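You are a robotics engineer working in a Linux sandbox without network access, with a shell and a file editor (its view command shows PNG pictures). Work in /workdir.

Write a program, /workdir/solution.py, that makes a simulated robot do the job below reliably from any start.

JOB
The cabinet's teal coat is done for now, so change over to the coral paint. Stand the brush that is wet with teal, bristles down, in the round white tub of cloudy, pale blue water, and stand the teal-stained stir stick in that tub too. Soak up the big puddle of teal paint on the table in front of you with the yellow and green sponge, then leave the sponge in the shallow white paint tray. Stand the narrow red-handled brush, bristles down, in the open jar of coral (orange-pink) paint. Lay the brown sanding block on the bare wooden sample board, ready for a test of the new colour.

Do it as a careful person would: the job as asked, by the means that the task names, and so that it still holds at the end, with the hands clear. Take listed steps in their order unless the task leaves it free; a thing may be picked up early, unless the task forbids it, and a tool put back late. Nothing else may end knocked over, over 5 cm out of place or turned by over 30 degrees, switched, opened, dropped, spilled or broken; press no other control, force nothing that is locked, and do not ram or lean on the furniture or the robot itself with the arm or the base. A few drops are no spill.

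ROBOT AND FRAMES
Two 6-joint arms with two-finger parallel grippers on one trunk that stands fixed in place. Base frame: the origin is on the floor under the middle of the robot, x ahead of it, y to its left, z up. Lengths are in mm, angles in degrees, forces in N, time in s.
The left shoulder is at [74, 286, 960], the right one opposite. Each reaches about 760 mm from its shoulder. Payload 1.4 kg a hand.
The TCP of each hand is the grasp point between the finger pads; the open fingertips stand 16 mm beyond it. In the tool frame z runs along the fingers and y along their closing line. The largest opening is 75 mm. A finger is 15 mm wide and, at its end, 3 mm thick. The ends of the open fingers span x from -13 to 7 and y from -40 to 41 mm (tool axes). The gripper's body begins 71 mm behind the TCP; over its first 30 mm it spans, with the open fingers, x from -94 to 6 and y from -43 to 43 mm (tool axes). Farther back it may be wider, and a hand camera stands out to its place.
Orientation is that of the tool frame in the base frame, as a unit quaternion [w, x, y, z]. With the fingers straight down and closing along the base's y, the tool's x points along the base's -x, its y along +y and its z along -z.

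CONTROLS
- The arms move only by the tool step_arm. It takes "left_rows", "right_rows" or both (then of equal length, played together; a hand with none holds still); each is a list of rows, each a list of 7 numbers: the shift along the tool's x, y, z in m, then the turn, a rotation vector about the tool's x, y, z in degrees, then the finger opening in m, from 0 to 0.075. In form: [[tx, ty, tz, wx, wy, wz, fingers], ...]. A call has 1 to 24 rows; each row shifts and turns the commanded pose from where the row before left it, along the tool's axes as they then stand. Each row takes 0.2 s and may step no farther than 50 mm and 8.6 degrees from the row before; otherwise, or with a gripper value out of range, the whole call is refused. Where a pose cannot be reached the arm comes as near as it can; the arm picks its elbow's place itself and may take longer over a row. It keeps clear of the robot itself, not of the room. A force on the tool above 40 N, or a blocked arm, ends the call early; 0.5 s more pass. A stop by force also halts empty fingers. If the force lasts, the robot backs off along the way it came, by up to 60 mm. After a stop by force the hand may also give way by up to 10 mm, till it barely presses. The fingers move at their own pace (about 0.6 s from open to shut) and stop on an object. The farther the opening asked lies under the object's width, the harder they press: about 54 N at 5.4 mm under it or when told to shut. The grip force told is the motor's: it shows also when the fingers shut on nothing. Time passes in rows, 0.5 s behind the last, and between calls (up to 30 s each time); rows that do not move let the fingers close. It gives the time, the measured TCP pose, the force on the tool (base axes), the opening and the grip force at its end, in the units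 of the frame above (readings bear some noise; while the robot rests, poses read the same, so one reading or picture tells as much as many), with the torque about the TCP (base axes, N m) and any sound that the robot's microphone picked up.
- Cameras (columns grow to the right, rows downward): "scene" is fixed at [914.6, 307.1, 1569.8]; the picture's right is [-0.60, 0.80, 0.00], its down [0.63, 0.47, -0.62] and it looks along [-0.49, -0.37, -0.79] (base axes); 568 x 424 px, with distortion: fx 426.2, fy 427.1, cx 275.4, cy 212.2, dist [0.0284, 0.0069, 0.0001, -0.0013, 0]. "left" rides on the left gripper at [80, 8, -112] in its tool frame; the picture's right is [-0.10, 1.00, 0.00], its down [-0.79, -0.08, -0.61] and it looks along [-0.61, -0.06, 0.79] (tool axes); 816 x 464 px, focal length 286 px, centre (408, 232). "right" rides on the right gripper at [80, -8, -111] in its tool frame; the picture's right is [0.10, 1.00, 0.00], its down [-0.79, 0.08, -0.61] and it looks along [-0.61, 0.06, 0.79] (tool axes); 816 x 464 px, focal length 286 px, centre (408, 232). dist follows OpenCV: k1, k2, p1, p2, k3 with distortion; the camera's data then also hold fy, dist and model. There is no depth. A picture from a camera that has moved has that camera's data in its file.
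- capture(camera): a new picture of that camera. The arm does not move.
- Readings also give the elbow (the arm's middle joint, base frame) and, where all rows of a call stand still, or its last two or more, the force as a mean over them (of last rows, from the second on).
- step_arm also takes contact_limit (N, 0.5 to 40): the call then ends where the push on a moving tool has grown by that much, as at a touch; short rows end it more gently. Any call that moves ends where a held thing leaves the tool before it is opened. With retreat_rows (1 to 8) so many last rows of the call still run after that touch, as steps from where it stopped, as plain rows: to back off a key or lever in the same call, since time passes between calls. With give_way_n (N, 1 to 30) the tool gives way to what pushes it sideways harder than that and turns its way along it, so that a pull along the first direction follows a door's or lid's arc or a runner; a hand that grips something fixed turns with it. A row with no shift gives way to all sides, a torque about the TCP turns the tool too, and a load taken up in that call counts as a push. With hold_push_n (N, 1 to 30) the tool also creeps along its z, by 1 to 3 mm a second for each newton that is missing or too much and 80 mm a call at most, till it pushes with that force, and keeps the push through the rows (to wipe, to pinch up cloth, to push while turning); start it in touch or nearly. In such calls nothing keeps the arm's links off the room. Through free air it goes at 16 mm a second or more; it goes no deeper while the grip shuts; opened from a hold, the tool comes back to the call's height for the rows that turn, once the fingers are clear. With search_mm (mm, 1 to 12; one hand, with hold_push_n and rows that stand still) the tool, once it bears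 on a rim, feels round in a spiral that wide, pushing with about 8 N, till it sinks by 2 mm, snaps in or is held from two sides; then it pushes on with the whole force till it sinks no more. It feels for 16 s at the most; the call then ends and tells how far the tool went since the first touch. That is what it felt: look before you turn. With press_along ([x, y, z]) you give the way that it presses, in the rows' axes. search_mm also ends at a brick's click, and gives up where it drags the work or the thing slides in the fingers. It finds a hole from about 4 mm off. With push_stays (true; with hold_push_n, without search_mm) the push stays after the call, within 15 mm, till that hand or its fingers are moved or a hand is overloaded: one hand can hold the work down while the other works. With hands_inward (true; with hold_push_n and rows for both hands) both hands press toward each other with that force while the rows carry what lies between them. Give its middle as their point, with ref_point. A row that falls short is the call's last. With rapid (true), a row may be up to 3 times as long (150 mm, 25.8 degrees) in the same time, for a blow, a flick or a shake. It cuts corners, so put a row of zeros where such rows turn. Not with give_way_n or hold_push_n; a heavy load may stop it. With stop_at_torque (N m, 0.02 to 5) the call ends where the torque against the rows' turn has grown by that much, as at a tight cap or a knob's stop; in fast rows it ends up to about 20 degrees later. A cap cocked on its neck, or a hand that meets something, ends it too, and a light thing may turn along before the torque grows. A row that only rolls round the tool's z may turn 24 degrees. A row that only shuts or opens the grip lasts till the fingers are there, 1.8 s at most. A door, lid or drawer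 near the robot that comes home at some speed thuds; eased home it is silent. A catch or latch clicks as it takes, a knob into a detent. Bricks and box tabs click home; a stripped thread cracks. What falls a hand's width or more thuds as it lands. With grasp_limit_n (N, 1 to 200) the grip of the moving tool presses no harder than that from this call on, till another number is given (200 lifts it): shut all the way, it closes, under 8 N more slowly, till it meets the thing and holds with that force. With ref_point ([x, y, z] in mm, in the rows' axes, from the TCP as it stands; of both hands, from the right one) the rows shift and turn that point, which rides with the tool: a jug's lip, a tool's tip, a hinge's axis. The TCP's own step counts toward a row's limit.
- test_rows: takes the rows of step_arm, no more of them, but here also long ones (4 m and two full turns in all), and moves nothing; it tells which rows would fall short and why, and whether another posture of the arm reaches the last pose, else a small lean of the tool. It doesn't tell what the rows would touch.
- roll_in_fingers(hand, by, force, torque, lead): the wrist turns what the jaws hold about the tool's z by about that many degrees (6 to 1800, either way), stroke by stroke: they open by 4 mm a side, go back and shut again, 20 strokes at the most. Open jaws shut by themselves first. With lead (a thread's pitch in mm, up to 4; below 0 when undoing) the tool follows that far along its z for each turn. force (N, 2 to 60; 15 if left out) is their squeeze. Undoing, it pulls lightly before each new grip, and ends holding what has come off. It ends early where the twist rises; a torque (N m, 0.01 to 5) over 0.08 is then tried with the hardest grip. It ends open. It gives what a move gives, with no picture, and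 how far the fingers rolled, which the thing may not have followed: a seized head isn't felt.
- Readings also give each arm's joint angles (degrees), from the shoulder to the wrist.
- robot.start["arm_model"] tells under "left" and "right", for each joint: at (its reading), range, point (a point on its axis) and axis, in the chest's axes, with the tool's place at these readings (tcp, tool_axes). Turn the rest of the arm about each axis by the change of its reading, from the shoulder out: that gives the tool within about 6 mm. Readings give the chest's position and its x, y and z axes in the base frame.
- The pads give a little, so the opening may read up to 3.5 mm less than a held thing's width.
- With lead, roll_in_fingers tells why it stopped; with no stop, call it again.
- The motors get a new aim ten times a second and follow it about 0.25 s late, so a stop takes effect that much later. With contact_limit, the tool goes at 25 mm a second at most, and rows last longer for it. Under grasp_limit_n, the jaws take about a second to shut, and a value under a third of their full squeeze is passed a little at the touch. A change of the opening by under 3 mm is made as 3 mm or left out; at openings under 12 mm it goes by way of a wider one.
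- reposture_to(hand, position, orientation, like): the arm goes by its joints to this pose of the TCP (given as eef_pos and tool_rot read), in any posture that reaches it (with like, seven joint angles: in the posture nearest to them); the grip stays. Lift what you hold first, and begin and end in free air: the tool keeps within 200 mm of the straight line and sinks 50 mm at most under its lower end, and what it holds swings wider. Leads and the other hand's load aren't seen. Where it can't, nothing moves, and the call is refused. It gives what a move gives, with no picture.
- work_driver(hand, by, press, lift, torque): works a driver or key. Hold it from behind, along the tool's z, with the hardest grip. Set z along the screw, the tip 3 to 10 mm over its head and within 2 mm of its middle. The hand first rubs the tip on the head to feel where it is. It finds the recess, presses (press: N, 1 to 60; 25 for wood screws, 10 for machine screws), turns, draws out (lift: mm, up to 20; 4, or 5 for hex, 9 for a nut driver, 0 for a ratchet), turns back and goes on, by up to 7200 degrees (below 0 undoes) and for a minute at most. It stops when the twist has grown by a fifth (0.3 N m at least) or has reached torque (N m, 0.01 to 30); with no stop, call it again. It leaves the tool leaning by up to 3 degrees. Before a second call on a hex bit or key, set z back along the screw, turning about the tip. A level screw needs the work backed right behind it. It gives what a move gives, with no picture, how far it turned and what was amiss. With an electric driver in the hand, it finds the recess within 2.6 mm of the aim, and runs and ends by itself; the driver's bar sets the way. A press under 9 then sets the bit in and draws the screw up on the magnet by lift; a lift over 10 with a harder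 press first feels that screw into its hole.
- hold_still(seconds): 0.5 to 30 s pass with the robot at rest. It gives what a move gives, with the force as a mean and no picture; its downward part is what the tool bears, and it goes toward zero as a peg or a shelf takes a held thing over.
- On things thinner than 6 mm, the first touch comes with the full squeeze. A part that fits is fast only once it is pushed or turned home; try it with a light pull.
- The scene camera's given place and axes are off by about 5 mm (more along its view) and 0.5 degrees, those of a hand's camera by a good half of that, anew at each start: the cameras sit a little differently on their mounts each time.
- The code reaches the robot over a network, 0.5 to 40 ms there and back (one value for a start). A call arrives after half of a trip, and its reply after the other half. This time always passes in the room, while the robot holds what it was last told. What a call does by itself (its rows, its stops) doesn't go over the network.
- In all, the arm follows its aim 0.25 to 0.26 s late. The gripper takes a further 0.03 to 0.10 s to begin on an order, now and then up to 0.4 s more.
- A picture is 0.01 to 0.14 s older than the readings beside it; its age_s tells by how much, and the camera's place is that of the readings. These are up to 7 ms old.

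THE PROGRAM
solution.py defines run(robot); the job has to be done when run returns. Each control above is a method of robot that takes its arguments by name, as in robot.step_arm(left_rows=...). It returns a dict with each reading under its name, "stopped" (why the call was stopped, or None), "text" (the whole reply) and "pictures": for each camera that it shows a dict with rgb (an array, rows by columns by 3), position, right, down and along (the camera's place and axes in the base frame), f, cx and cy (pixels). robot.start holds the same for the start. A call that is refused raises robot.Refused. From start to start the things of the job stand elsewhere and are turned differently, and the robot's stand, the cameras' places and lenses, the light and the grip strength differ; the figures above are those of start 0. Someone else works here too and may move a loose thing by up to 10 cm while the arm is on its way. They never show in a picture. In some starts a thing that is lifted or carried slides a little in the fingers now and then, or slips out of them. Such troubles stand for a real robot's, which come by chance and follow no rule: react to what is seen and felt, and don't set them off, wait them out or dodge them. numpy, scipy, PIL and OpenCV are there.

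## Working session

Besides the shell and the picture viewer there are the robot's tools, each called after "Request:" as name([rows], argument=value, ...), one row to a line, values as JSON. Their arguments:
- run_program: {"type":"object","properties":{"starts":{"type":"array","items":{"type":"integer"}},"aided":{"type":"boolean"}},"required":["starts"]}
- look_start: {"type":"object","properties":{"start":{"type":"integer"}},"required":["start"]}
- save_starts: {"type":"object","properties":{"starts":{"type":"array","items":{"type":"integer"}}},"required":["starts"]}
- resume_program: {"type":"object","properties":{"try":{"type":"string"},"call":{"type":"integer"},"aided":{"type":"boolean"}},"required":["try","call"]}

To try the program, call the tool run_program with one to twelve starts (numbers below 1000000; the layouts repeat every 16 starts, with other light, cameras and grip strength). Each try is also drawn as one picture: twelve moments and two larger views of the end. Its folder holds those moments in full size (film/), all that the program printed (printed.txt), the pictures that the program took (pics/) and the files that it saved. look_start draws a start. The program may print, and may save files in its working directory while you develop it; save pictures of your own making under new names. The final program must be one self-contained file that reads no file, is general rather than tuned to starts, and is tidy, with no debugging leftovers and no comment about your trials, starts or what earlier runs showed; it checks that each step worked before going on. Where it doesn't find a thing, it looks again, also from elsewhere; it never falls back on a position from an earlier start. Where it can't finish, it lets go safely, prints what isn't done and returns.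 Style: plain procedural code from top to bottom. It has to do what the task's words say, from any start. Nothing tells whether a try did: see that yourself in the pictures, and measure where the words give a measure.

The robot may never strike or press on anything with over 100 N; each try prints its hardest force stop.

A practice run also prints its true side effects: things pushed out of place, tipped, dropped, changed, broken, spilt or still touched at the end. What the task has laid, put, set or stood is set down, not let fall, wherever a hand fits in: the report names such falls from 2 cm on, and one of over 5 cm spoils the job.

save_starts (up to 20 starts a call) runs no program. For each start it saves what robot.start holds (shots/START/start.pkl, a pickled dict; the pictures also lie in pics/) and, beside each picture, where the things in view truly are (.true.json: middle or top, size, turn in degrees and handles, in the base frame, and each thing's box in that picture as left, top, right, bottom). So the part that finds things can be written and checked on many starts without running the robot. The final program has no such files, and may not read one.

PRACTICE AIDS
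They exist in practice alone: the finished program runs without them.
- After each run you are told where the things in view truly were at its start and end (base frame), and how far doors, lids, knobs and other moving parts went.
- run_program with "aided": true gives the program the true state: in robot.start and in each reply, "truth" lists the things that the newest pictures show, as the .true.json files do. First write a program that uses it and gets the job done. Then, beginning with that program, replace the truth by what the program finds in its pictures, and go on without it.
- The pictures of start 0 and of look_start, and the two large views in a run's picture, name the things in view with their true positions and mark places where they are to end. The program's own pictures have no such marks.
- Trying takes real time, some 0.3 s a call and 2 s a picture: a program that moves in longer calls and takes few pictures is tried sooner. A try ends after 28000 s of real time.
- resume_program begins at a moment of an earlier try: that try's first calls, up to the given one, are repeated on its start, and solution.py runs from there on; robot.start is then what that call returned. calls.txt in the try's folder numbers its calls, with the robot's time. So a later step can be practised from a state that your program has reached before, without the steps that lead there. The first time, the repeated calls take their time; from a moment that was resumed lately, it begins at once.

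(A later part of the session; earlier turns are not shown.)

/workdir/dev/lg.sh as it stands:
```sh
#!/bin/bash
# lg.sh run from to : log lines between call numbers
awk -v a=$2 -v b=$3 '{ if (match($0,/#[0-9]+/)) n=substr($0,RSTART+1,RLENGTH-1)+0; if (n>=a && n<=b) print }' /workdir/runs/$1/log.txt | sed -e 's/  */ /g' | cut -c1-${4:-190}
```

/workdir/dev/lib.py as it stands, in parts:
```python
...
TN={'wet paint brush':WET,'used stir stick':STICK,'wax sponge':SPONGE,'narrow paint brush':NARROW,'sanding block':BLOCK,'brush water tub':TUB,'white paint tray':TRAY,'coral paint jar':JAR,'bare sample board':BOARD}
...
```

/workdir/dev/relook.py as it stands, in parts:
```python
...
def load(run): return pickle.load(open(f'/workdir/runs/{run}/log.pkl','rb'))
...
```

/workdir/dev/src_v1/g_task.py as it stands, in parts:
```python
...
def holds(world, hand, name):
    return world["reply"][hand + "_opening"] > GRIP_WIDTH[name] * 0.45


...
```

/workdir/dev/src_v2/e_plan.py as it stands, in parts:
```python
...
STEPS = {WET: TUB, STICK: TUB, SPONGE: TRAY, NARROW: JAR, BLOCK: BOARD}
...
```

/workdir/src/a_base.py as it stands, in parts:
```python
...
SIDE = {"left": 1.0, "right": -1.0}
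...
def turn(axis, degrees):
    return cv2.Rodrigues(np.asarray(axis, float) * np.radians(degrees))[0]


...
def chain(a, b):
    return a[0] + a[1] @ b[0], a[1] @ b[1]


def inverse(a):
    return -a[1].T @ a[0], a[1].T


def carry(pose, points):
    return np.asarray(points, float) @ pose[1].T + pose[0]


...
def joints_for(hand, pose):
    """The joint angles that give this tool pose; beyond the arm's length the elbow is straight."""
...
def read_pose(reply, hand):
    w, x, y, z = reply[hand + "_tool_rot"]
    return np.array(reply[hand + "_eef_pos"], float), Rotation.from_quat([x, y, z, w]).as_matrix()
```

View /workdir/dev/v.png

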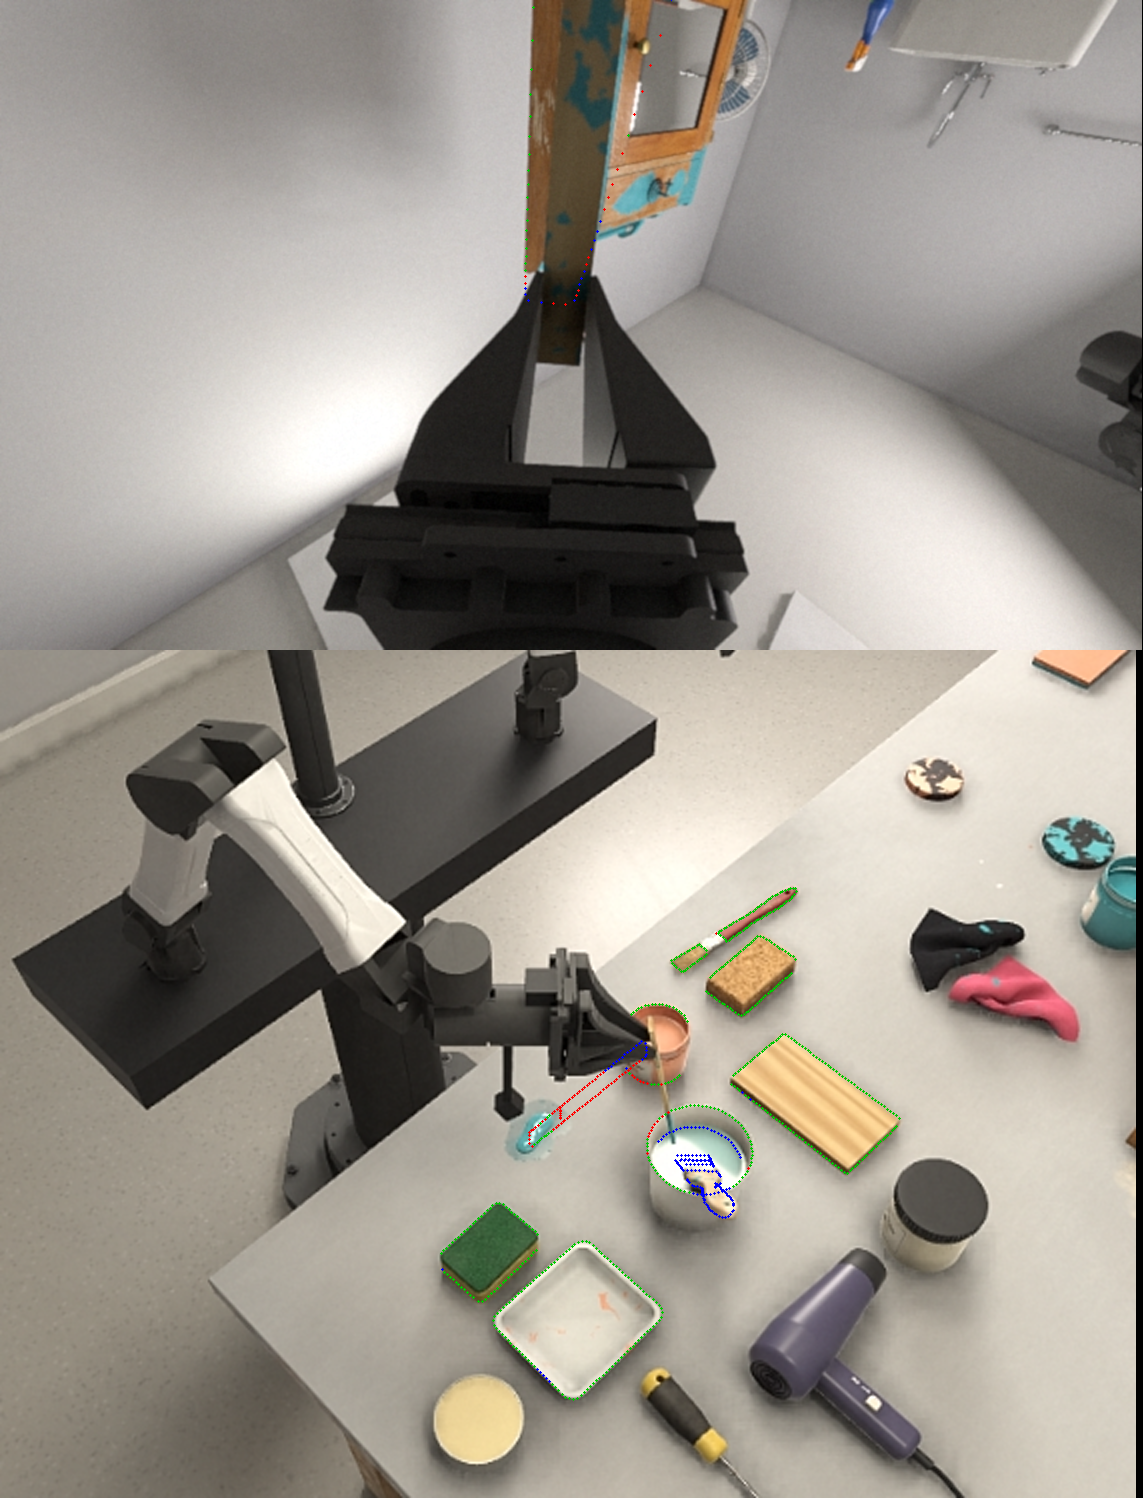

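```bash
cd /workdir && export OMP_NUM_THREADS=1; cat > dev/slide.py <<'P'
"""True in-hand pose over time (by readings, so it holds arm errors too)."""
exec(open('/workdir/dev/relook.py').read().split("if __name__")[0])
def tpose(n,t):
    return np.array(t['centre'])
for run in sys.argv[1:]:
    d=load(run);st,calls=d[:2]
    print(run);last=None
    for i,(k,kw,r) in enumerate(calls,1):
        for h in SIDE:
            if r.get(h+'_finger_force',0)>3 and r[h+'_opening']>8:
                tool=read_pose(r,h)
                ts=[(np.linalg.norm(np.array(t['centre'])-tool[0]),t) for t in r.get('truth') or [] if TN.get(t['name']) in STEPS]
                if not ts: continue
                dd,t=min(ts,key=lambda a:a[0])
                if dd>90: continue
                c=carry(inverse(tool),t['centre'])
                print(i,k[:4],'t%.1f'%r['time'],TN[t['name']][:6],c,'op',r[h+'_opening'],'tool',tool[0].round(),'F',r[h+'_ft_force'],{a:t[a] for a in t if a in('yaw','tilt')})
P
python dev/slide.py 010_start1 | head -24; python - <<'P'
import pickle
d=pickle.load(open('/workdir/runs/010_start1/log.pkl','rb'))
for t in d[1][21][2]['truth']: print(t)
for t in d[1][53][2]['truth']: 
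    if 'sponge' in t['name']: print(t)
P
```

```text
010_start1
16 step t28.4 teal b [58.4  1.4  5.1] op 23.5 tool [ 400. -180.  735.] F [0.5, 1.2, 5.3] {'yaw': -90.0, 'tilt': 1}
17 step t30.3 teal b [59.3  1.3  7.2] op 23.5 tool [ 399. -177.  796.] F [1.7, -0.1, -4.3] {'yaw': -90.0, 'tilt': 1}
20 step t37.6 teal b [59.7 -5.6 17.2] op 23.5 tool [ 637. -131. 1057.] F [-10.4, -4.1, -5.4] {'yaw': 139.0, 'tilt': 60}
21 step t39.7 teal b [ 73.4 -13.   17.1] op 23.5 tool [ 710. -110.  999.] F [5.3, 2.5, -0.5] {'yaw': 141.0, 'tilt': 58}
24 step t41.7 teal b [55.9 -3.5 16.1] op 23.5 tool [ 710. -110.  974.] F [13.2, 5.3, 0.9] {'yaw': 137.0, 'tilt': 61}
25 step t42.4 teal b [62.7 -7.8 17.4] op 23.5 tool [ 709. -110.  980.] F [-0.4, -0.3, -1.2] {'yaw': 138.0, 'tilt': 60}
26 step t43.1 teal b [61.6 -8.2 16.4] op 23.5 tool [ 712. -109.  994.] F [-10.3, -3.5, -2.0] {'yaw': 136.0, 'tilt': 62}
29 step t46.4 teal b [58.4 -8.6 17.7] op 23.7 tool [693. -93. 891.] F [-2.5, -1.7, 2.4] {'yaw': 138.0, 'tilt': 60}
30 step t47.1 teal b [60.1 -7.1 17.3] op 23.7 tool [694. -95. 892.] F [-2.5, -1.1, -0.6] {'yaw': 137.0, 'tilt': 61}
31 step t48.0 teal b [61.4 -7.2 18.3] op 23.7 tool [695. -94. 894.] F [6.9, 3.2, -1.3] {'yaw': 137.0, 'tilt': 61}
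32 step t49.3 teal b [58.5 -7.8 17.7] op 23.7 tool [694. -93. 886.] F [-2.5, -2.1, 3.2] {'yaw': 136.0, 'tilt': 61}
52 step t79.2 sponge [-4.  -1.2  6.6] op 54.2 tool [ 537. -226.  743.] F [-2.6, -1.6, 1.4] {}
53 step t81.2 sponge [-2.8 -1.6  8.4] op 54.0 tool [ 540. -228.  804.] F [6.4, 0.8, -2.7] {}
56 step t88.3 sponge [ 2.5 -0.2  4.9] op 54.0 tool [ 440. -274.  847.] F [2.0, -0.3, -1.2] {}
57 step t91.2 sponge [-1.3  2.4  5.4] op 54.0 tool [ 549. -264.  795.] F [-7.4, 0.8, 0.2] {}
60 step t93.7 sponge [1.  2.7 5.2] op 54.0 tool [ 547. -266.  760.] F [0.1, -0.6, 1.2] {}
63 step t95.8 sponge [1.7 2.7 4.9] op 54.0 tool [ 547. -265.  748.] F [-0.7, -0.5, 2.2] {}
64 step t97.1 sponge [1.6 2.6 3.8] op 54.2 tool [ 547. -266.  740.] F [-3.0, -0.5, 4.0] {}
80 step t113.0 stir s [72.7  1.4 25. ] op 16.8 tool [ 480. -204.  734.] F [-1.5, 0.6, 4.8] {'yaw': -90.0, 'tilt': 0}
81 step t114.9 stir s [72.9  1.3 26.9] op 16.8 tool [ 481. -203.  793.] F [1.2, 0.5, -2.5] {'yaw': -90.0, 'tilt': 1}
90 step t132.4 stir s [70.3 -0.  -4.1] op 16.8 tool [ 565. -124.  791.] F [0.3, 0.8, 1.7] {'yaw': -145.0, 'tilt': 16}
93 step t135.9 stir s [72.3 -1.6 -3.4] op 16.8 tool [ 565. -122.  878.] F [-2.2, -0.2, -2.5] {'yaw': -145.0, 'tilt': 16}
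94 repo t136.7 stir s [72.  -1.5 -3.9] op 16.8 tool [ 565. -122.  878.] F [5.4, 1.5, -0.2] {'yaw': -145.0, 'tilt': 16}
{'name': 'wet paint brush', 'centre': [692.0, -97.0, 926.0], 'size': [228.0, 43.0, 14.0], 'yaw': 141.0, 'tilt': 58, 'foot_top_z': [825.0, 1027.0]}
{'name': 'brush water tub', 'centre': [653.0, -48.0, 770.0], 'size': [116.0, 113.0, 100.0], 'yaw': 176.0, 'tilt': 0, 'foot_top_z': [720.0, 820.0]}
{'name': 'used stir stick', 'centre': [480.0, -280.0, 722.0], 'size': [200.0, 18.0, 4.0], 'yaw': -90.0, 'tilt': 0, 'foot_top_z': [720.0, 724.0]}
{'name': 'wax sponge', 'centre': [540.0, -230.0, 736.0], 'corners': [[585.0, -260.0, 723.0], [551.0, -177.0, 723.0], [495.0, -200.0, 723.0], [529.0, -283.0, 737.0]], 'top_z': 752.0}
{'name': 'white paint tray', 'centre': [668.0, -255.0, 730.0], 'size': [135.0, 120.0, 20.0], 'yaw': 89.0, 'tilt': 0, 'foot_top_z': [720.0, 740.0]}
{'name': 'sanding block', 'centre': [499.0, 249.0, 735.0], 'size': [110.0, 62.0, 30.0], 'yaw': -90.0, 'tilt': 0, 'foot_top_z': [720.0, 750.0]}
{'name': 'bare sample board', 'centre': [676.0, 150.0, 727.0], 'size': [180.0, 100.0, 14.0], 'yaw': 178.0, 'tilt': 0, 'foot_top_z': [720.0, 734.0]}
{'name': 'narrow paint brush', 'centre': [428.0, 311.0, 725.0], 'size': [228.0, 22.0, 10.0], 'yaw': -97.0, 'tilt': 0, 'foot_top_z': [719.0, 731.0]}
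{'name': 'coral paint jar', 'centre': [495.0, 65.0, 754.0], 'size': [78.0, 78.0, 68.0], 'yaw': -30.0, 'tilt': 0, 'foot_top_z': [720.0, 788.0]}
{'name': 'hair dryer', 'centre': [918.0, -83.0, 743.0], 'size': [183.0, 202.0, 74.0], 'yaw': 92.0, 'tilt': 10, 'foot_top_z': [684.0, 803.0]}
{'name': 'cream paint jar lid', 'centre': [870.0, 90.0, 804.0], 'size': [94.0, 94.0, 14.0], 'yaw': -80.0, 'tilt': 0, 'foot_top_z': [797.0, 811.0]}
{'name': 'hair dryer switch', 'centre': [945.0, -126.0, 764.0], 'handles': [[945.0, -126.0, 765.0]], 'moves': 'slides', 'axis': [-0.99, -0.02, 0.14], 'now': -0.0, 'shut_open': [0.0, 26.0]}
{'name': 'flat screwdriver', 'centre': [870.0, -260.0, 735.0], 'size': [214.0, 34.0, 31.0], 'yaw': -5.0, 'tilt': 0, 'foot_top_z': [720.0, 751.0], 'handles': [[810.0, -255.0, 735.0]]}
{'name': 'cream paint jar', 'centre': [870.0, 90.0, 764.0], 'size': [90.0, 90.0, 88.0], 'yaw': -80.0, 'tilt': 0, 'foot_top_z': [720.0, 808.0]}
{'name': 'open wax tin', 'centre': [675.0, -405.0, 735.0], 'size': [88.0, 88.0, 30.0], 'yaw': -90.0, 'tilt': 0, 'foot_top_z': [720.0, 750.0]}
{'name': 'coral paint jar lid', 'centre': [450.0, 750.0, 727.0], 'size': [82.0, 82.0, 14.0], 'yaw': -90.0, 'tilt': 0, 'foot_top_z': [720.0, 734.0]}
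{'name': 'wax sponge', 'centre': [540.0, -231.0, 795.0], 'corners': [[585.0, -260.0, 782.0], [551.0, -178.0, 782.0], [495.0, -201.0, 782.0], [528.0, -283.0, 782.0]], 'top_z': 811.0}
```

```bash
cd /workdir && export OMP_NUM_THREADS=1; cat > dev/cmd.py <<'P'
"""commanded vs read joints"""
exec(open('/workdir/dev/relook.py').read().split("if __name__")[0])
run,a,b=sys.argv[1],int(sys.argv[2]),int(sys.argv[3])
d=load(run);st,calls=d[:2]
aim={h:read_pose(st,h) for h in SIDE}
for i,(k,kw,r) in enumerate(calls,1):
    for h in SIDE:
        rows=kw.get(h+'_rows') or [];qs=[]
        for row in rows:
            aim[h]=chain(aim[h],(np.array(row[:3])*1000,turn(row[3:6],1.0)));qs.append(joints_for(h,aim[h]))
        if k=='reposture_to' and kw['hand']==h or rows and (r['stopped'] or 'out of reach' in r['text']): aim[h]=read_pose(r,h)
        if a<=i<=b and (rows or k=='capture' and h==sys.argv[4]):
            q=joints_for(h,read_pose(r,h))
            print(i,k[:4],len(rows),'t%.1f'%r['time'],'q',q,'cmd-q',joints_for(h,aim[h])-q,'last',[(y-x).round(1).tolist() for x,y in zip(qs[-3:],qs[-2:])][-1:] if len(qs)>2 else '',np.array(r[h+'_eef_pos']))
P
python dev/cmd.py 010_start1 19 34 right;python dev/cmd.py 009_start1 19 34 right
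```

```text
Traceback (most recent call last):
  File "/workdir/dev/cmd.py", line 13, in <module>
    q=joints_for(h,read_pose(r,h))
                   ~~~~~~~~~^^^^^
  File "/workdir/src/a_base.py", line 124, in read_pose
    w, x, y, z = reply[hand + "_tool_rot"]
                 ~~~~~^^^^^^^^^^^^^^^^^^^^
KeyError: 'right_tool_rot'
Traceback (most recent call last):
  File "/workdir/dev/cmd.py", line 13, in <module>
    q=joints_for(h,read_pose(r,h))
                   ~~~~~~~~~^^^^^
  File "/workdir/src/a_base.py", line 124, in read_pose
    w, x, y, z = reply[hand + "_tool_rot"]
                 ~~~~~^^^^^^^^^^^^^^^^^^^^
KeyError: 'right_tool_rot'
```

```bash
cd /workdir && export OMP_NUM_THREADS=1; python - <<'P'
import pickle
d=pickle.load(open('/workdir/runs/010_start1/log.pkl','rb'))
r=d[1][21][2];print(r.keys());print(r['text'][:600]);print({k:v for k,v in r['pictures']['right'].items() if k!='rgb'})
r=d[1][20][2];print(r.keys());print(r['text'][:1500])
P
sed -i 's/if a<=i<=b and (rows or k==.capture. and h==sys.argv\[4\]):/if a<=i<=b and rows:/' dev/cmd.py; python dev/cmd.py 010_start1 19 34 right;python dev/cmd.py 009_start1 19 34 right
```

```text
dict_keys(['stopped', 'text', 'taken', 'truth', 'pictures'])
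taken
{'position': array([578.7, -76.3, 982.1]), 'right': array([0.2223, 0.9549, 0.197 ]), 'down': array([-0.1971, -0.1539,  0.9682]), 'along': array([ 0.9549, -0.2541,  0.1541]), 'f': 286.5, 'cx': 408.0, 'cy': 232.0, 'age_s': 0.11}
dict_keys(['stopped', 'text', 'time', 'left_eef_pos', 'left_tool_rot', 'left_ft_force', 'left_moment', 'left_opening', 'left_finger_force', 'left_joint angles', 'left_elbow', 'right_eef_pos', 'right_tool_rot', 'right_ft_force', 'right_moment', 'right_opening', 'right_finger_force', 'right_joint angles', 'right_elbow', "right joints allow a turn about the tool's z of", 'chest position', 'chest axes', 'truth'])
time: 39.7
left_eef_pos: [225.0, 480.7, 997.5]
left_tool_rot: [0.057, -0.245, 0.967, 0.036]
left_ft_force: [1.5, 1.5, 0.7]
left_moment: [0.0, 0.06, 0.04]
left_opening: 75.0
left_finger_force: 0.0
left_joint angles: [-44.6, -3.8, 0.0, 103.5, 72.6, 90.2, -16.2]
left_elbow: [62.1, 302.0, 1223.1]
right_eef_pos: [710.1, -110.3, 999.1]
right_tool_rot: [0.512, 0.189, 0.836, 0.052]
right_ft_force: [5.3, 2.5, -0.5]
right_moment: [-0.08, 0.07, -0.04]
right_opening: 23.5
right_finger_force: 52.9
right_joint angles: [20.1, 59.2, 0.0, 31.6, 30.1, 113.7, 32.1]
right_elbow: [292.1, -215.0, 1094.8]
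right joints allow a turn about the tool's z of: [80.0, -10.0]
chest position: [-0.1, -0.2, 959.9]
chest axes: [[1.0, 0.0, 0.0], [0.0, 1.0, 0.0], [0.0, 0.0, 1.0]]
20 step 24 t37.6 q [ 20.9  32.9 -25.   22.2 -24.5  32.2] cmd-q [-0.1  0.  -0.3  0.2 -0.   0.4] last [[-0.1, 4.9, -6.3, 1.4, 0.6, -0.5]] [ 636.6 -131.1 1056.8]
21 step 8 t39.7 q [ 20.1  59.2 -58.5  30.2 -23.7  32. ] cmd-q [-0.1 -0.4 -0.1 -0.4  0.1 -0.2] last [[-0.1, 1.8, -2.3, 0.5, 0.0, -0.0]] [ 710.1 -110.3  999.1]
24 step 3 t41.7 q [ 20.1  55.7 -45.4  19.8 -23.6  32.3] cmd-q [ 0.  -0.8 -0.2 -0.2 -0.3  0.3] last [[0.1, -0.7, 2.8, -2.5, -0.2, 0.1]] [ 709.6 -110.3  974.3]
25 step 1 t42.4 q [ 20.2  55.4 -46.1  20.6 -23.6  32.4] cmd-q [ 0.2 -0.6 -0.6 -0.3 -0.5  0.3] last  [ 709.  -109.8  979.9]
26 step 1 t43.1 q [ 20.2  55.3 -47.8  20.7 -23.8  32.3] cmd-q [ 0.1 -0.1  1.  -1.1 -0.5  0.3] last  [ 711.9 -108.7  993.8]
29 step 10 t46.4 q [ 22.4  55.5 -25.8   0.6 -25.5  33.4] cmd-q [ 0.1  0.5  0.5 -0.6 -0.4  0.5] last [[0.1, 0.3, 0.7, -0.8, -0.1, 0.1]] [693.2 -93.4 890.7]
30 step 1 t47.1 q [ 22.2  55.4 -25.9   0.4 -25.6  33.7] cmd-q [ 0.  -0.1  0.5 -0.6 -0.3  0.4] last  [694.4 -94.8 892.5]
31 step 1 t48.0 q [ 22.2  55.2 -25.6  -0.1 -25.4  33.6] cmd-q [ 0.2 -0.4  0.2 -0.1 -0.3  0.2] last  [694.8 -94.3 894. ]
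32 step 4 t49.3 q [ 22.4  55.9 -24.8  -1.6 -25.8  33.8] cmd-q [ 0.2  0.7  0.8 -0.3 -0.3  0.3] last [[0.1, 0.1, 0.2, -0.3, -0.1, 0.0]] [694.2 -92.6 885.5]
33 step 2 t50.5 q [ 22.5  55.9 -24.8  -1.6 -25.8  33.8] cmd-q [ 0.2  0.7  0.8 -0.3 -0.3  0.3] last  [694.1 -92.5 885.5]
34 step 7 t52.4 q [ 25.5  43.   -8.   -3.7 -28.1  35.6] cmd-q [ 0.3 -0.9  0.1 -0.3 -0.6  0.4] last [[0.3, -1.0, 1.1, -0.0, -0.2, 0.2]] [639.3 -85.4 909.9]
20 step 24 t37.2 q [ 21.1  31.4 -22.6  20.6 -24.2  31.5] cmd-q [-0.4  0.6 -1.1  0.6  0.4  0.2] last [[-0.1, 4.9, -6.2, 1.3, 0.6, -0.4]] [ 632.5 -130.  1058.4]
21 step 8 t39.3 q [ 20.2  57.3 -54.9  27.5 -23.6  31.1] cmd-q [-0.3  0.6 -1.6  0.6  0.7 -0.2] last [[-0.1, 1.8, -2.3, 0.5, 0.0, -0.0]] [ 709.3 -110.  1002.9]
```

```bash
cd /workdir && dev/lg.sh 010_start1 213 228 150| grep -v "settle\|locate\|stir st\|teal br" | head -20; echo ======; dev/lg.sh 010_start0 5 14 170 | grep -v "settle\|locate"; dev/lg.sh 010_start0 36 100 150 | grep  "SETB\|MOVED\|search tray\|~ sponge\|~ tray\|advance\|take\|plan"; echo =====;  dev/lg.sh 010_start10 30 100 150 | grep  "SETB\|MOVED\|~ sponge\|advance\|take\|plan" | head -20; echo =====;  dev/lg.sh 010_start14 36 62 170 | grep -v "settle\|locate" | head -40
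```

```text
 #213 t302 search sponge -> None TRUE c[455, -268, 757] yaw None tilt None z 775.0
 #213 t302 look right teah 0.11/0.4 spoe 0.48/0.3 samd 0.81/0.7 tubb 0.72/0.7 tray 1.00/0.5 stik 0.54/0.5
 ~ sponge EST right c[442, -278, 754] yaw 180 tilt 1 TRUE c[455, -268, 757] yaw None tilt None z 775.0
 #214 t302 look scene spoe 0.85/0.5 sank 1.00/1.0 samd 0.97/1.0 redh 0.99/1.0 tubb 0.85/0.6 corr 0.77/1.0 tray 1.00/0.9 stik 0.83/0.5
 #215 t305 line right to [ 443. -278. 755.] err [-1.1 2. 0.2] 0.2deg op 49
 #218 t308 line right to [ 443. -278. 744.] err [-2.6 0.7 0.2] 0.2deg op 49
 #219 t309 set_grip right 75.0 -> 74.8 0N
 #220 t311 line right to [ 443. -278. 807.] err [-0.2 -0.4 1.2] 0.2deg op 75
 #220 t311 put right table 
 #220 t311 set_aside right -> None
#220 t311 advance sponge EST table c[443, -278, 736] yaw 180 tilt 0 TRUE c[453, -268, 736] yaw None tilt None z 752.0
 #221 t311 look scene spoe 1.00/0.7 sank 1.00/1.0 samd 0.97/1.0 redh 0.99/1.0 tubb 0.85/0.6 corr 0.79/1.0 tray 1.00/0.9 stik 0.87/0.5
 ~ sponge EST table c[441, -278, 736] yaw 180 tilt 0 TRUE c[453, -268, 736] yaw None tilt None z 752.0
 #222 t311 look scene spoe 1.00/0.7 sank 1.00/1.0 samd 0.97/1.0 redh 0.99/1.0 tubb 0.85/0.6 corr 0.82/1.0 tray 1.00/1.0 stik 0.87/0.5
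 ~ tray EST table c[657, -272, 730] yaw 87 tilt 0 TRUE c[668, -255, 730] yaw 89.0 tilt 0 z [720.0, 740.0]
 #222 t311 plan sponge -> ('sponge', 'tray', 'right')
 #223 t313 travel right to [ 441. -278. 849.] err [-1.7 1.1 -0.8] 0.4deg op 75
 #224 t313 look right spoe 1.00/0.5 samd 0.99/0.6 tubb 1.00/0.4 corr 0.92/0.3 tray 0.97/1.0 stik 0.00/0.3
 ~ sponge EST table c[440, -278, 736] yaw -180 tilt 0 TRUE c[453, -268, 736] yaw None tilt None z 752.0
 #225 t316 line right to [ 440. -278. 784.] err [-2.6 0.1 -1.2] 0.6deg op 75
======
#5 t13 look scene teah 0.92/1.0 spoe 0.98/0.8 sank 1.00/1.0 samd 1.00/1.0 redh 1.00/1.0 tubb 0.84/1.0 corr 1.00/1.0 tray 1.00/1.0 stik 0.83/1.0
 #6 t13 look scene teah 0.94/1.0 spoe 0.98/0.8 sank 1.00/1.0 samd 1.00/1.0 redh 1.00/1.0 tubb 0.87/1.0 corr 1.00/1.0 tray 1.00/1.0 stik 0.83/1.0
 ~ teal brush EST table c[330, -286, 727] yaw -83 tilt 0 TRUE c[330, -281, 727] yaw -84.0 tilt 0 z [719.0, 734.0]
 #7 t13 look scene teah 0.92/1.0 spoe 0.98/0.8 sank 1.00/1.0 samd 1.00/1.0 redh 1.00/1.0 tubb 0.87/1.0 corr 1.00/1.0 tray 1.00/1.0 stik 0.83/1.0
 ~ tub EST table c[547, -133, 770] yaw 0 tilt 0 TRUE c[549, -131, 770] yaw 1.0 tilt 0 z [720.0, 820.0]
 #7 t13 plan teal brush -> ('teal brush', 'tub', 'right')
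 #9 t22 travel right to [ 324. -237. 825.] err [-0. -2. -2.] 0.5deg op 75
 #10 t22 look right teah 0.96/0.4 spoe 1.00/0.3 samd 0.90/1.0 tubb 0.85/0.4 stik 0.74/0.3
 ~ teal brush EST table c[334, -284, 727] yaw -83 tilt 0 TRUE c[330, -281, 727] yaw -84.0 tilt 0 z [719.0, 734.0]
 #11 t24 line right to [ 327. -235. 760.] err [-4. -0.9 -2.9] 0.8deg op 51
 #12 t24 look right teah 0.95/0.1 spoe 0.58/0.1 sank 0.14/0.2 samd 0.99/0.6 corr 0.25/0.4 stik 0.88/0.2
 ~ teal brush EST table c[335, -284, 727] yaw -82 tilt 0 TRUE c[330, -281, 727] yaw -84.0 tilt 0 z [719.0, 734.0]
 !!SETBACK #12 take the teal brush isn't where it was
 #13 t27 line right to [ 322. -235. 846.] err [0.9 0.7 0.5] 0.2deg op 51
#14 t28 withdraw -> None
#51 t67 advance teal brush EST tub c[591, -101, 814] yaw -148 tilt 134 TRUE c[583, -111, 814] yaw -149.0 tilt 47 z [726.0, 903.0]
 #53 t67 plan stir stick -> ('stir stick', 'tub', 'right')
 #66 t87 take right stir stick grasp [-55. 0. 15.5] [ 2.1 -0. -9.8]
#83 t115 advance stir stick EST tub c[591, -152, 819] yaw -162 tilt 105 TRUE c[586, -161, 813] yaw 138.0 tilt 61 z [724.0, 902.0]
 ~ sponge EST table c[518, -269, 736] yaw 89 tilt 0 TRUE c[512, -274, 736] yaw None tilt None z 752.0
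 ~ tray EST table c[627, -283, 730] yaw 91 tilt 0 TRUE c[620, -290, 730] yaw -90.0 tilt 0 z [720.0, 740.0]
 #85 t115 plan sponge -> ('sponge', 'tray', 'right')
 ~ sponge EST table c[518, -269, 736] yaw 88 tilt 0 TRUE c[512, -274, 736] yaw None tilt None z 752.0
 ~ sponge EST table c[518, -270, 736] yaw 88 tilt 0 TRUE c[512, -274, 736] yaw None tilt None z 752.0
 ~ sponge EST right c[518, -270, 793] yaw 88 tilt 1 TRUE c[512, -273, 793] yaw None tilt None z 810.0
 #95 t133 take right sponge grasp [-24. -0. 22.8] [ 2.6 0. -9.7]
 ~ sponge EST right c[400, -169, 770] yaw 15 tilt 0 TRUE c[397, -171, 772] yaw None tilt None z 789.0
=====
#39 t62 advance teal brush EST tub c[748, -122, 814] yaw 154 tilt 133 TRUE c[744, -124, 818] yaw 141.0 tilt 45 z [732.0, 904.0]
 #41 t62 plan stir stick -> ('stir stick', 'table', 'right')
 #51 t79 take right stir stick grasp [-55. -0. 16.] [ 0. 0. -10.]
#65 t98 advance stir stick EST table c[446, -358, 722] yaw -90 tilt 0 TRUE c[435, -365, 722] yaw -90.0 tilt 0 z [720.0, 724.0]
 #67 t98 plan stir stick -> ('stir stick', 'tub', 'right')
 #78 t117 take right stir stick grasp [-55. 0. 16.] [ -0. 0. -10.]
#96 t146 advance stir stick EST tub c[749, -58, 807] yaw -97 tilt 120 TRUE c[742, -68, 808] yaw -98.0 tilt 58 z [724.0, 892.0]
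 ~ sponge EST table c[596, -269, 736] yaw 12 tilt 0 TRUE c[586, -277, 736] yaw None tilt None z 752.0
 #98 t146 plan sponge -> ('sponge', 'tray', 'right')
 ~ sponge EST table c[595, -270, 736] yaw 12 tilt 0 TRUE c[586, -277, 736] yaw None tilt None z 752.0
=====
 #36 t52 set_grip right 49.0 -> 48.6 0N
 #37 t54 line right to [636. -43. 892.] err [-2.7 -1.2 -3.8] 0.5deg op 49
 #37 t54 put right tub 
 #38 t60 travel right to [ 230. -470. 1000.] err [-2.2 -0.9 -0.9] 0.1deg op 49
 #39 t61 set_grip right 75.0 -> 74.6 0N
 #40 t61 search teal brush -> None TRUE c[706, 0, 818] yaw -68.0 tilt 45 z [733.0, 904.0]
 #40 t61 look right spoe 1.00/0.8 tubb 0.86/0.6 corr 1.00/0.7 tray 1.00/0.6 stik 0.80/1.0
 ~ teal brush EST tub c[683, 0, 821] yaw -60 tilt 135 TRUE c[706, 0, 818] yaw -68.0 tilt 45 z [733.0, 904.0]
 #41 t61 search teal brush -> (array([696., -8., 817.]), -67) TRUE c[706, 0, 818] yaw -68.0 tilt 45 z [733.0, 904.0]
 #41 t61 look scene teah 0.47/0.4 spoe 0.99/1.0 sank 1.00/0.8 samd 1.00/0.8 redh 0.94/1.0 tubb 0.79/0.7 corr 1.00/1.0 tray 1.00/0.8 stik 0.85/1.0
 ~ teal brush EST tub c[696, -8, 817] yaw -67 tilt 51 TRUE c[706, 0, 818] yaw -68.0 tilt 45 z [733.0, 904.0]
#41 t61 advance teal brush EST tub c[696, -8, 817] yaw -67 tilt 51 TRUE c[706, 0, 818] yaw -68.0 tilt 45 z [733.0, 904.0]
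 #42 t61 search teal brush -> None TRUE c[706, 0, 818] yaw -68.0 tilt 45 z [733.0, 904.0]
 #42 t61 look scene teah 0.49/0.4 spoe 1.00/1.0 sank 1.00/0.8 samd 1.00/0.8 redh 0.94/1.0 tubb 0.80/0.7 corr 1.00/1.0 tray 1.00/0.8 stik 0.85/1.0
 ~ stir stick EST table c[485, -336, 722] yaw -93 tilt 0 TRUE c[501, -328, 722] yaw -92.0 tilt 0 z [720.0, 724.0]
 #43 t61 search teal brush -> (array([699., -7., 817.]), -63) TRUE c[706, 0, 818] yaw -68.0 tilt 45 z [733.0, 904.0]
 #43 t61 look scene teah 0.45/0.4 spoe 1.00/1.0 sank 1.00/0.8 samd 1.00/0.8 redh 0.93/1.0 tubb 0.81/0.7 corr 1.00/1.0 tray 1.00/0.8 stik 0.85/1.0
 ~ tub EST table c[711, -51, 770] yaw 0 tilt 0 TRUE c[721, -40, 770] yaw 73.0 tilt 0 z [720.0, 820.0]
 #43 t61 plan stir stick -> ('sponge', 'table', 'right')
 #44 t72 travel right to [ 545. -268. 849.] err [2.3 1.1 2.1] 0.9deg op 75
 #45 t72 look right teah 0.00/0.2 spoe 1.00/0.4 sank 1.00/0.9 samd 1.00/0.6 tubb 1.00/0.3 corr 1.00/0.6 tray 1.00/0.5 stik 0.80/0.2
 ~ sponge EST table c[545, -269, 736] yaw 89 tilt 0 TRUE c[560, -260, 736] yaw None tilt None z 752.0
 #46 t74 line right to [ 545. -269. 784.] err [ 1. -1.9 1. ] 0.5deg op 75
 #47 t74 look right spoe 1.00/0.4 sank 1.00/0.8 samd 0.84/0.2 corr 0.94/0.5 tray 1.00/0.6 stik 0.81/0.3
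 ~ sponge EST table c[545, -271, 736] yaw 89 tilt 0 TRUE c[560, -260, 736] yaw None tilt None z 752.0
 #48 t76 line right to [ 545. -271. 784.] err [-0.5 0.3 0.1] 0.2deg op 75
 #49 t78 line right to [ 545. -271. 742.] err [-2. 0.4 -1.3] 0.4deg op 75
 #51 t81 set_grip right 0.0 -> 52.8 5N
 #52 t83 line right to [ 545. -271. 802.] err [-1.7 -0.1 -3. ] 0.4deg op 50
 #53 t83 search sponge -> (array([ 544., -266., 778.]), 90) TRUE c[559, -261, 790] yaw None tilt None z 807.0
 #53 t83 look right teah 0.00/0.2 spoe 0.50/0.4 sank 0.94/0.9 samd 0.26/0.2 tubb 1.00/0.3 corr 0.94/0.5 tray 1.00/0.5 stik 0.71/0.2
 ~ sponge EST right c[544, -265, 778] yaw 90 tilt 6 TRUE c[559, -261, 790] yaw None tilt None z 807.0
 #54 t83 search teal brush -> None TRUE c[706, 0, 818] yaw -68.0 tilt 45 z [733.0, 904.0]
 #54 t83 look scene teah 0.49/0.4 spoe 0.43/0.4 sank 1.00/0.8 samd 1.00/0.8 redh 0.87/0.4 tubb 0.82/0.7 corr 1.00/0.4 tray 1.00/0.8 stik 0.85/0.5
 #54 t83 take right sponge grasp [ 0. -0. 21.9] [ 4.7 0. -8.8]
 #56 t92 travel right to [482. 31. 804.] err [ 0.3 2.6 -1.2] 0.2deg op 50
 #57 t92 search sponge -> (array([475., 24., 768.]), 29) TRUE c[498, 37, 796] yaw None tilt None z 816.0
 #57 t92 look right teah 0.07/0.2 spoe 0.68/0.9 sank 0.98/0.8 samd 0.28/0.3 redh 0.87/0.8 tubb 0.95/0.8 corr 1.00/0.4 tray 1.00/0.1
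 ~ sponge EST right c[475, 24, 768] yaw 29 tilt 44 TRUE c[498, 37, 796] yaw None tilt None z 816.0
 #58 t92 search teal brush -> None TRUE c[706, 0, 818] yaw -68.0 tilt 45 z [733.0, 904.0]
```

```bash
cd /workdir && export OMP_NUM_THREADS=1; dev/lg.sh 010_start14 58 70 170 | grep -v "settle\|locate" | head -20; python dev/slide.py 010_start14 | grep sponge | head -8; python dev/relook.py 010_start14 53,57
```

```text
 #58 t92 search teal brush -> None TRUE c[706, 0, 818] yaw -68.0 tilt 45 z [733.0, 904.0]
 #58 t92 look scene teah 0.49/0.4 spoe 0.02/0.7 sank 0.97/0.4 samd 1.00/0.8 tubb 0.82/0.7 corr 1.00/1.0 tray 1.00/0.8 stik 0.84/1.0
 !!SETBACK #58 put the sponge has slid in the fingers
 #59 t96 line right to [486. 31. 893.] err [-0.4 0.6 -2.9] 0.5deg op 50
#60 t96 withdraw -> None
 !!SETBACK #60 put the sponge can't be set down as it is held
 #61 t101 line right to [486. 30. 980.] err [ 0.5 0.3 -2.2] 0.2deg op 50
#62 t102 withdraw -> None
 !!SETBACK #62 put the sponge can't be set down as it is held
 #63 t104 line right to [487. 31. 998.] err [ 0.1 -1.2 0.3] 0.2deg op 50
#64 t105 withdraw -> None
 !!SETBACK #64 put the sponge can't be set down as it is held
 #65 t109 line right to [ 487. 30. 1019.] err [-0.4 -1. -3.5] 0.4deg op 50
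#66 t109 withdraw -> None
 !!SETBACK #66 put the sponge can't be set down as it is held
 #67 t112 line right to [ 488. 30. 1039.] err [-10.1 -8.1 -15.4] 3.8deg op 50
 !!STOP call 68 stopped (right hand): the force on the tool passed its limit at 40 N (the readings are from after the stop); t
#68 t113 withdraw -> None
 !!SETBACK #68 put the sponge can't be set down as it is held
 !!STOP call 69 stopped in row 3 (right hand): the force on the tool passed its limit at 40 N (the readings are from after the
51 step t81.3 sponge [ 1.6  2.4 12.7] op 52.8 tool [ 563. -265.  748.] F [-1.2, 0.6, 0.7] {}
52 step t83.3 sponge [ 4.   2.8 14.6] op 49.6 tool [ 561. -265.  805.] F [-0.1, 0.2, -2.6] {}
55 step t90.7 sponge [ 10.4 -17.1  14.8] op 49.6 tool [486.  48. 875.] F [-3.4, -3.2, 0.7] {}
56 step t92.1 sponge [ 10.9 -17.9  14.2] op 49.6 tool [489.  51. 816.] F [3.6, 2.9, 1.0] {}
59 step t95.7 sponge [ 12.8 -18.   16.3] op 49.6 tool [490.  51. 903.] F [-2.1, -3.4, -3.3] {}
60 repo t96.5 sponge [ 11.5 -17.1  15.9] op 49.6 tool [490.  50. 902.] F [-6.1, -4.3, -0.7] {}
61 step t100.7 sponge [ 11.1 -16.9  15. ] op 49.6 tool [491.  50. 990.] F [-11.1, -8.2, -4.8] {}
62 repo t101.5 sponge [ 12.1 -16.2  15.7] op 49.6 tool [491.  51. 991.] F [2.7, 0.6, 1.1] {}
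53 right ['sponge'] 0.7s teah 0.00/0.2 spoe 0.50/0.4 sank 0.94/0.9 samd 0.26/0.2 tubb 1.00/0.3 corr 0.94/0.5 tray 1.00/0.5 stik 0.71/0.2
    sponge EST right c[544, -265, 778] yaw 90 tilt 6 TRUE c[559, -261, 790] yaw None tilt None
57 right ['sponge'] 0.7s teah 0.07/0.2 spoe 0.68/0.9 sank 0.98/0.8 samd 0.28/0.3 redh 0.87/0.8 tubb 0.95/0.8 corr 1.00/0.4 tray 1.00/0.1
    sponge EST right c[475, 24, 768] yaw 29 tilt 44 TRUE c[498, 37, 796] yaw None tilt None
```

View /workdir/dev/v.png

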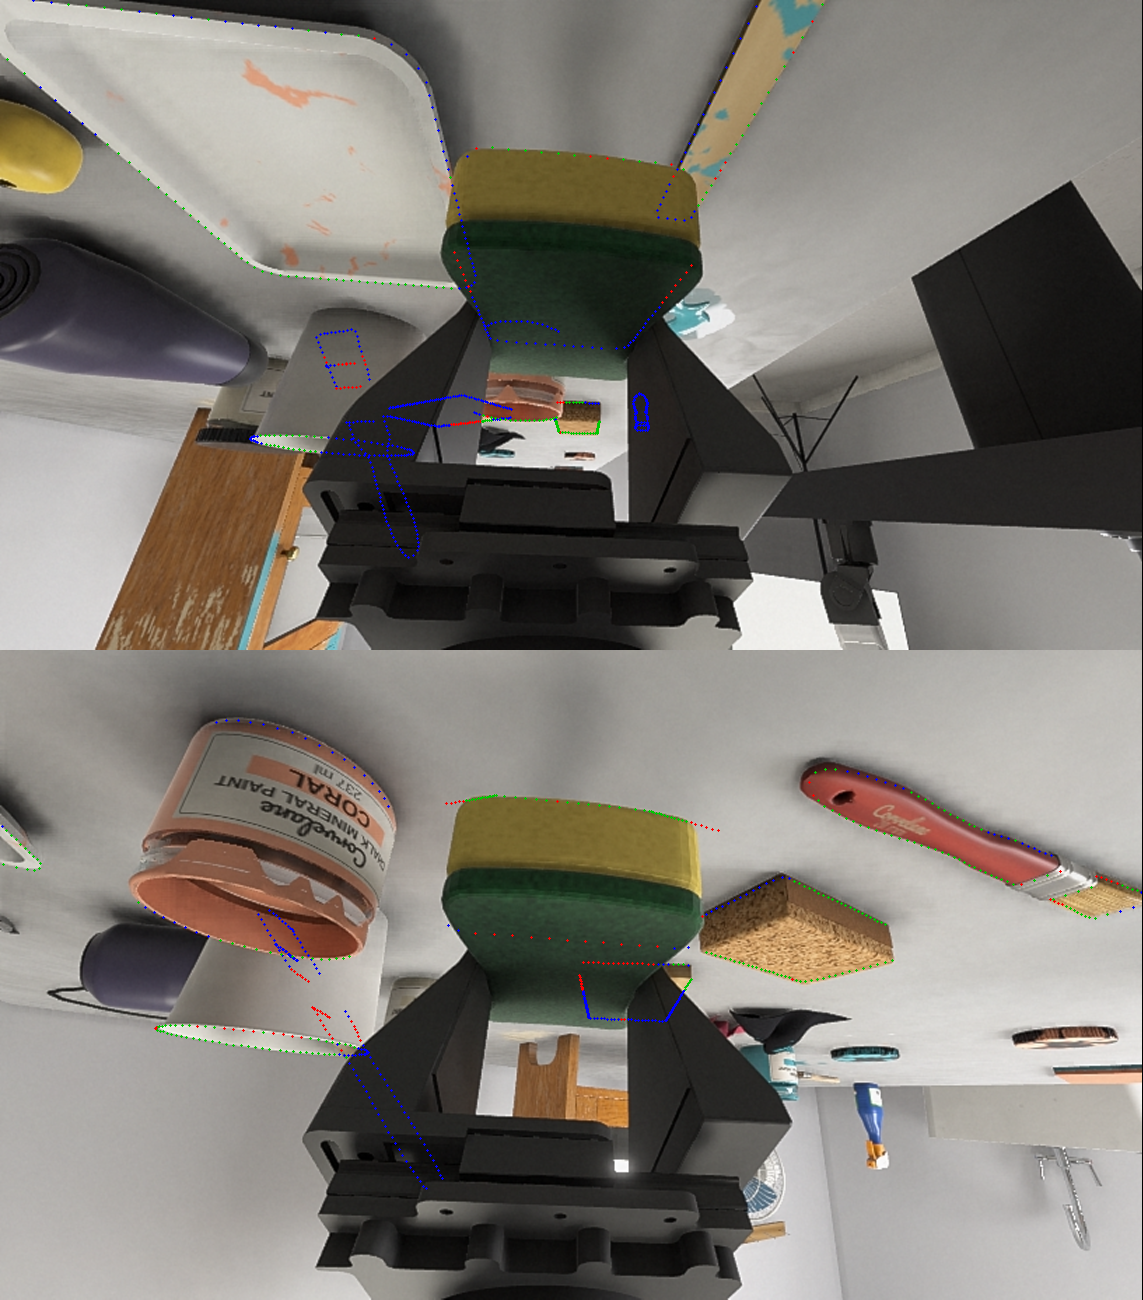

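```bash
cd /workdir && export OMP_NUM_THREADS=1; ls runs/010_start14/pics | head -12 | tr '\n' ' '; echo; cat > dev/holds.py <<'P'
"""per hold: true in-hand centre range, and the last/first difference"""
exec(open('/workdir/dev/relook.py').read().split("if __name__")[0])
for run in sorted(sum([glob.glob('/workdir/runs/'+a) for a in sys.argv[1:]],[])):
    run=os.path.basename(run)
    try: d=load(run)
    except Exception: continue
    st,calls=d[:2];holds=[];cur={h:None for h in SIDE}
    for i,(k,kw,r) in enumerate(calls,1):
        if k=='capture': continue
        for h in SIDE:
            if r[h+'_finger_force']>3 and r[h+'_opening']>8:
                tool=read_pose(r,h)
                ts=[(np.linalg.norm(np.array(t['centre'])-tool[0]),t) for t in r.get('truth') or [] if TN.get(t['name']) in STEPS]
                if cur[h]: ts=[a for a in ts if TN[a[1]['name']]==cur[h][0]]
                if not ts: continue
                dd,t=min(ts,key=lambda a:a[0])
                if dd>110: continue
                if cur[h] is None: cur[h]=(TN[t['name']],[]);holds.append(cur[h])
                c=carry(inverse(tool),t['centre'])
                cur[h][1].append((i,*c,r[h+'_opening']))
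            else: cur[h]=None
    print(run)
    for n,rows in holds:
        a=np.array(rows);print('   %-6s #%d-%d'%(n[:6],a[0,0],a[-1,0]),'first',a[0,1:],'last-first',a[-1,1:]-a[0,1:],'range',np.ptp(a[:,1:],axis=0))
P
python dev/holds.py '008_*' '007_*' '003_*'
```

```text
000_left.json 000_left.png 000_right.json 000_right.png 000_scene.json 000_scene.png 004_left.json 004_left.png 005_right.json 005_right.png 006_scene.json 006_scene.png Traceback (most recent call last):
  File "/workdir/dev/holds.py", line 11, in <module>
    if r[h+'_finger_force']>3 and r[h+'_opening']>8:
       ~^^^^^^^^^^^^^^^^^^^
TypeError: string indices must be integers, not 'str'
```

```bash
cd /workdir && export OMP_NUM_THREADS=1; cat dev/hist.py | head -30; python - <<'P'
import pickle
d=pickle.load(open('/workdir/runs/008_start0/log.pkl','rb'))
print(type(d),len(d));print([type(x) for x in d[1][0]],len(d[1][0]));print([x if not isinstance(x,dict) else list(x)[:6] for x in d[1][0]])
P
```

```text
import pickle,sys
st,calls=pickle.load(open(f'/workdir/runs/{sys.argv[1]}/log.pkl','rb'))
last=None;t=0
for i,(k,kw,r) in enumerate(calls,1):
    t=r.get('time',t)
    for th in r.get('truth') or []:
        if th['name']==sys.argv[2]:
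            cur={k:v for k,v in th.items() if k not in('name','size','box')}
            if cur!=last and int(sys.argv[3])<=i<=int(sys.argv[4]): print(i,t,k,cur)
            last=cur
<class 'tuple'> 2
[<class 'str'>, <class 'dict'>, <class 'dict'>] 3
['step_arm', ['left_rows'], ['stopped', 'text', 'time', 'left_eef_pos', 'left_tool_rot', 'left_ft_force']]
```

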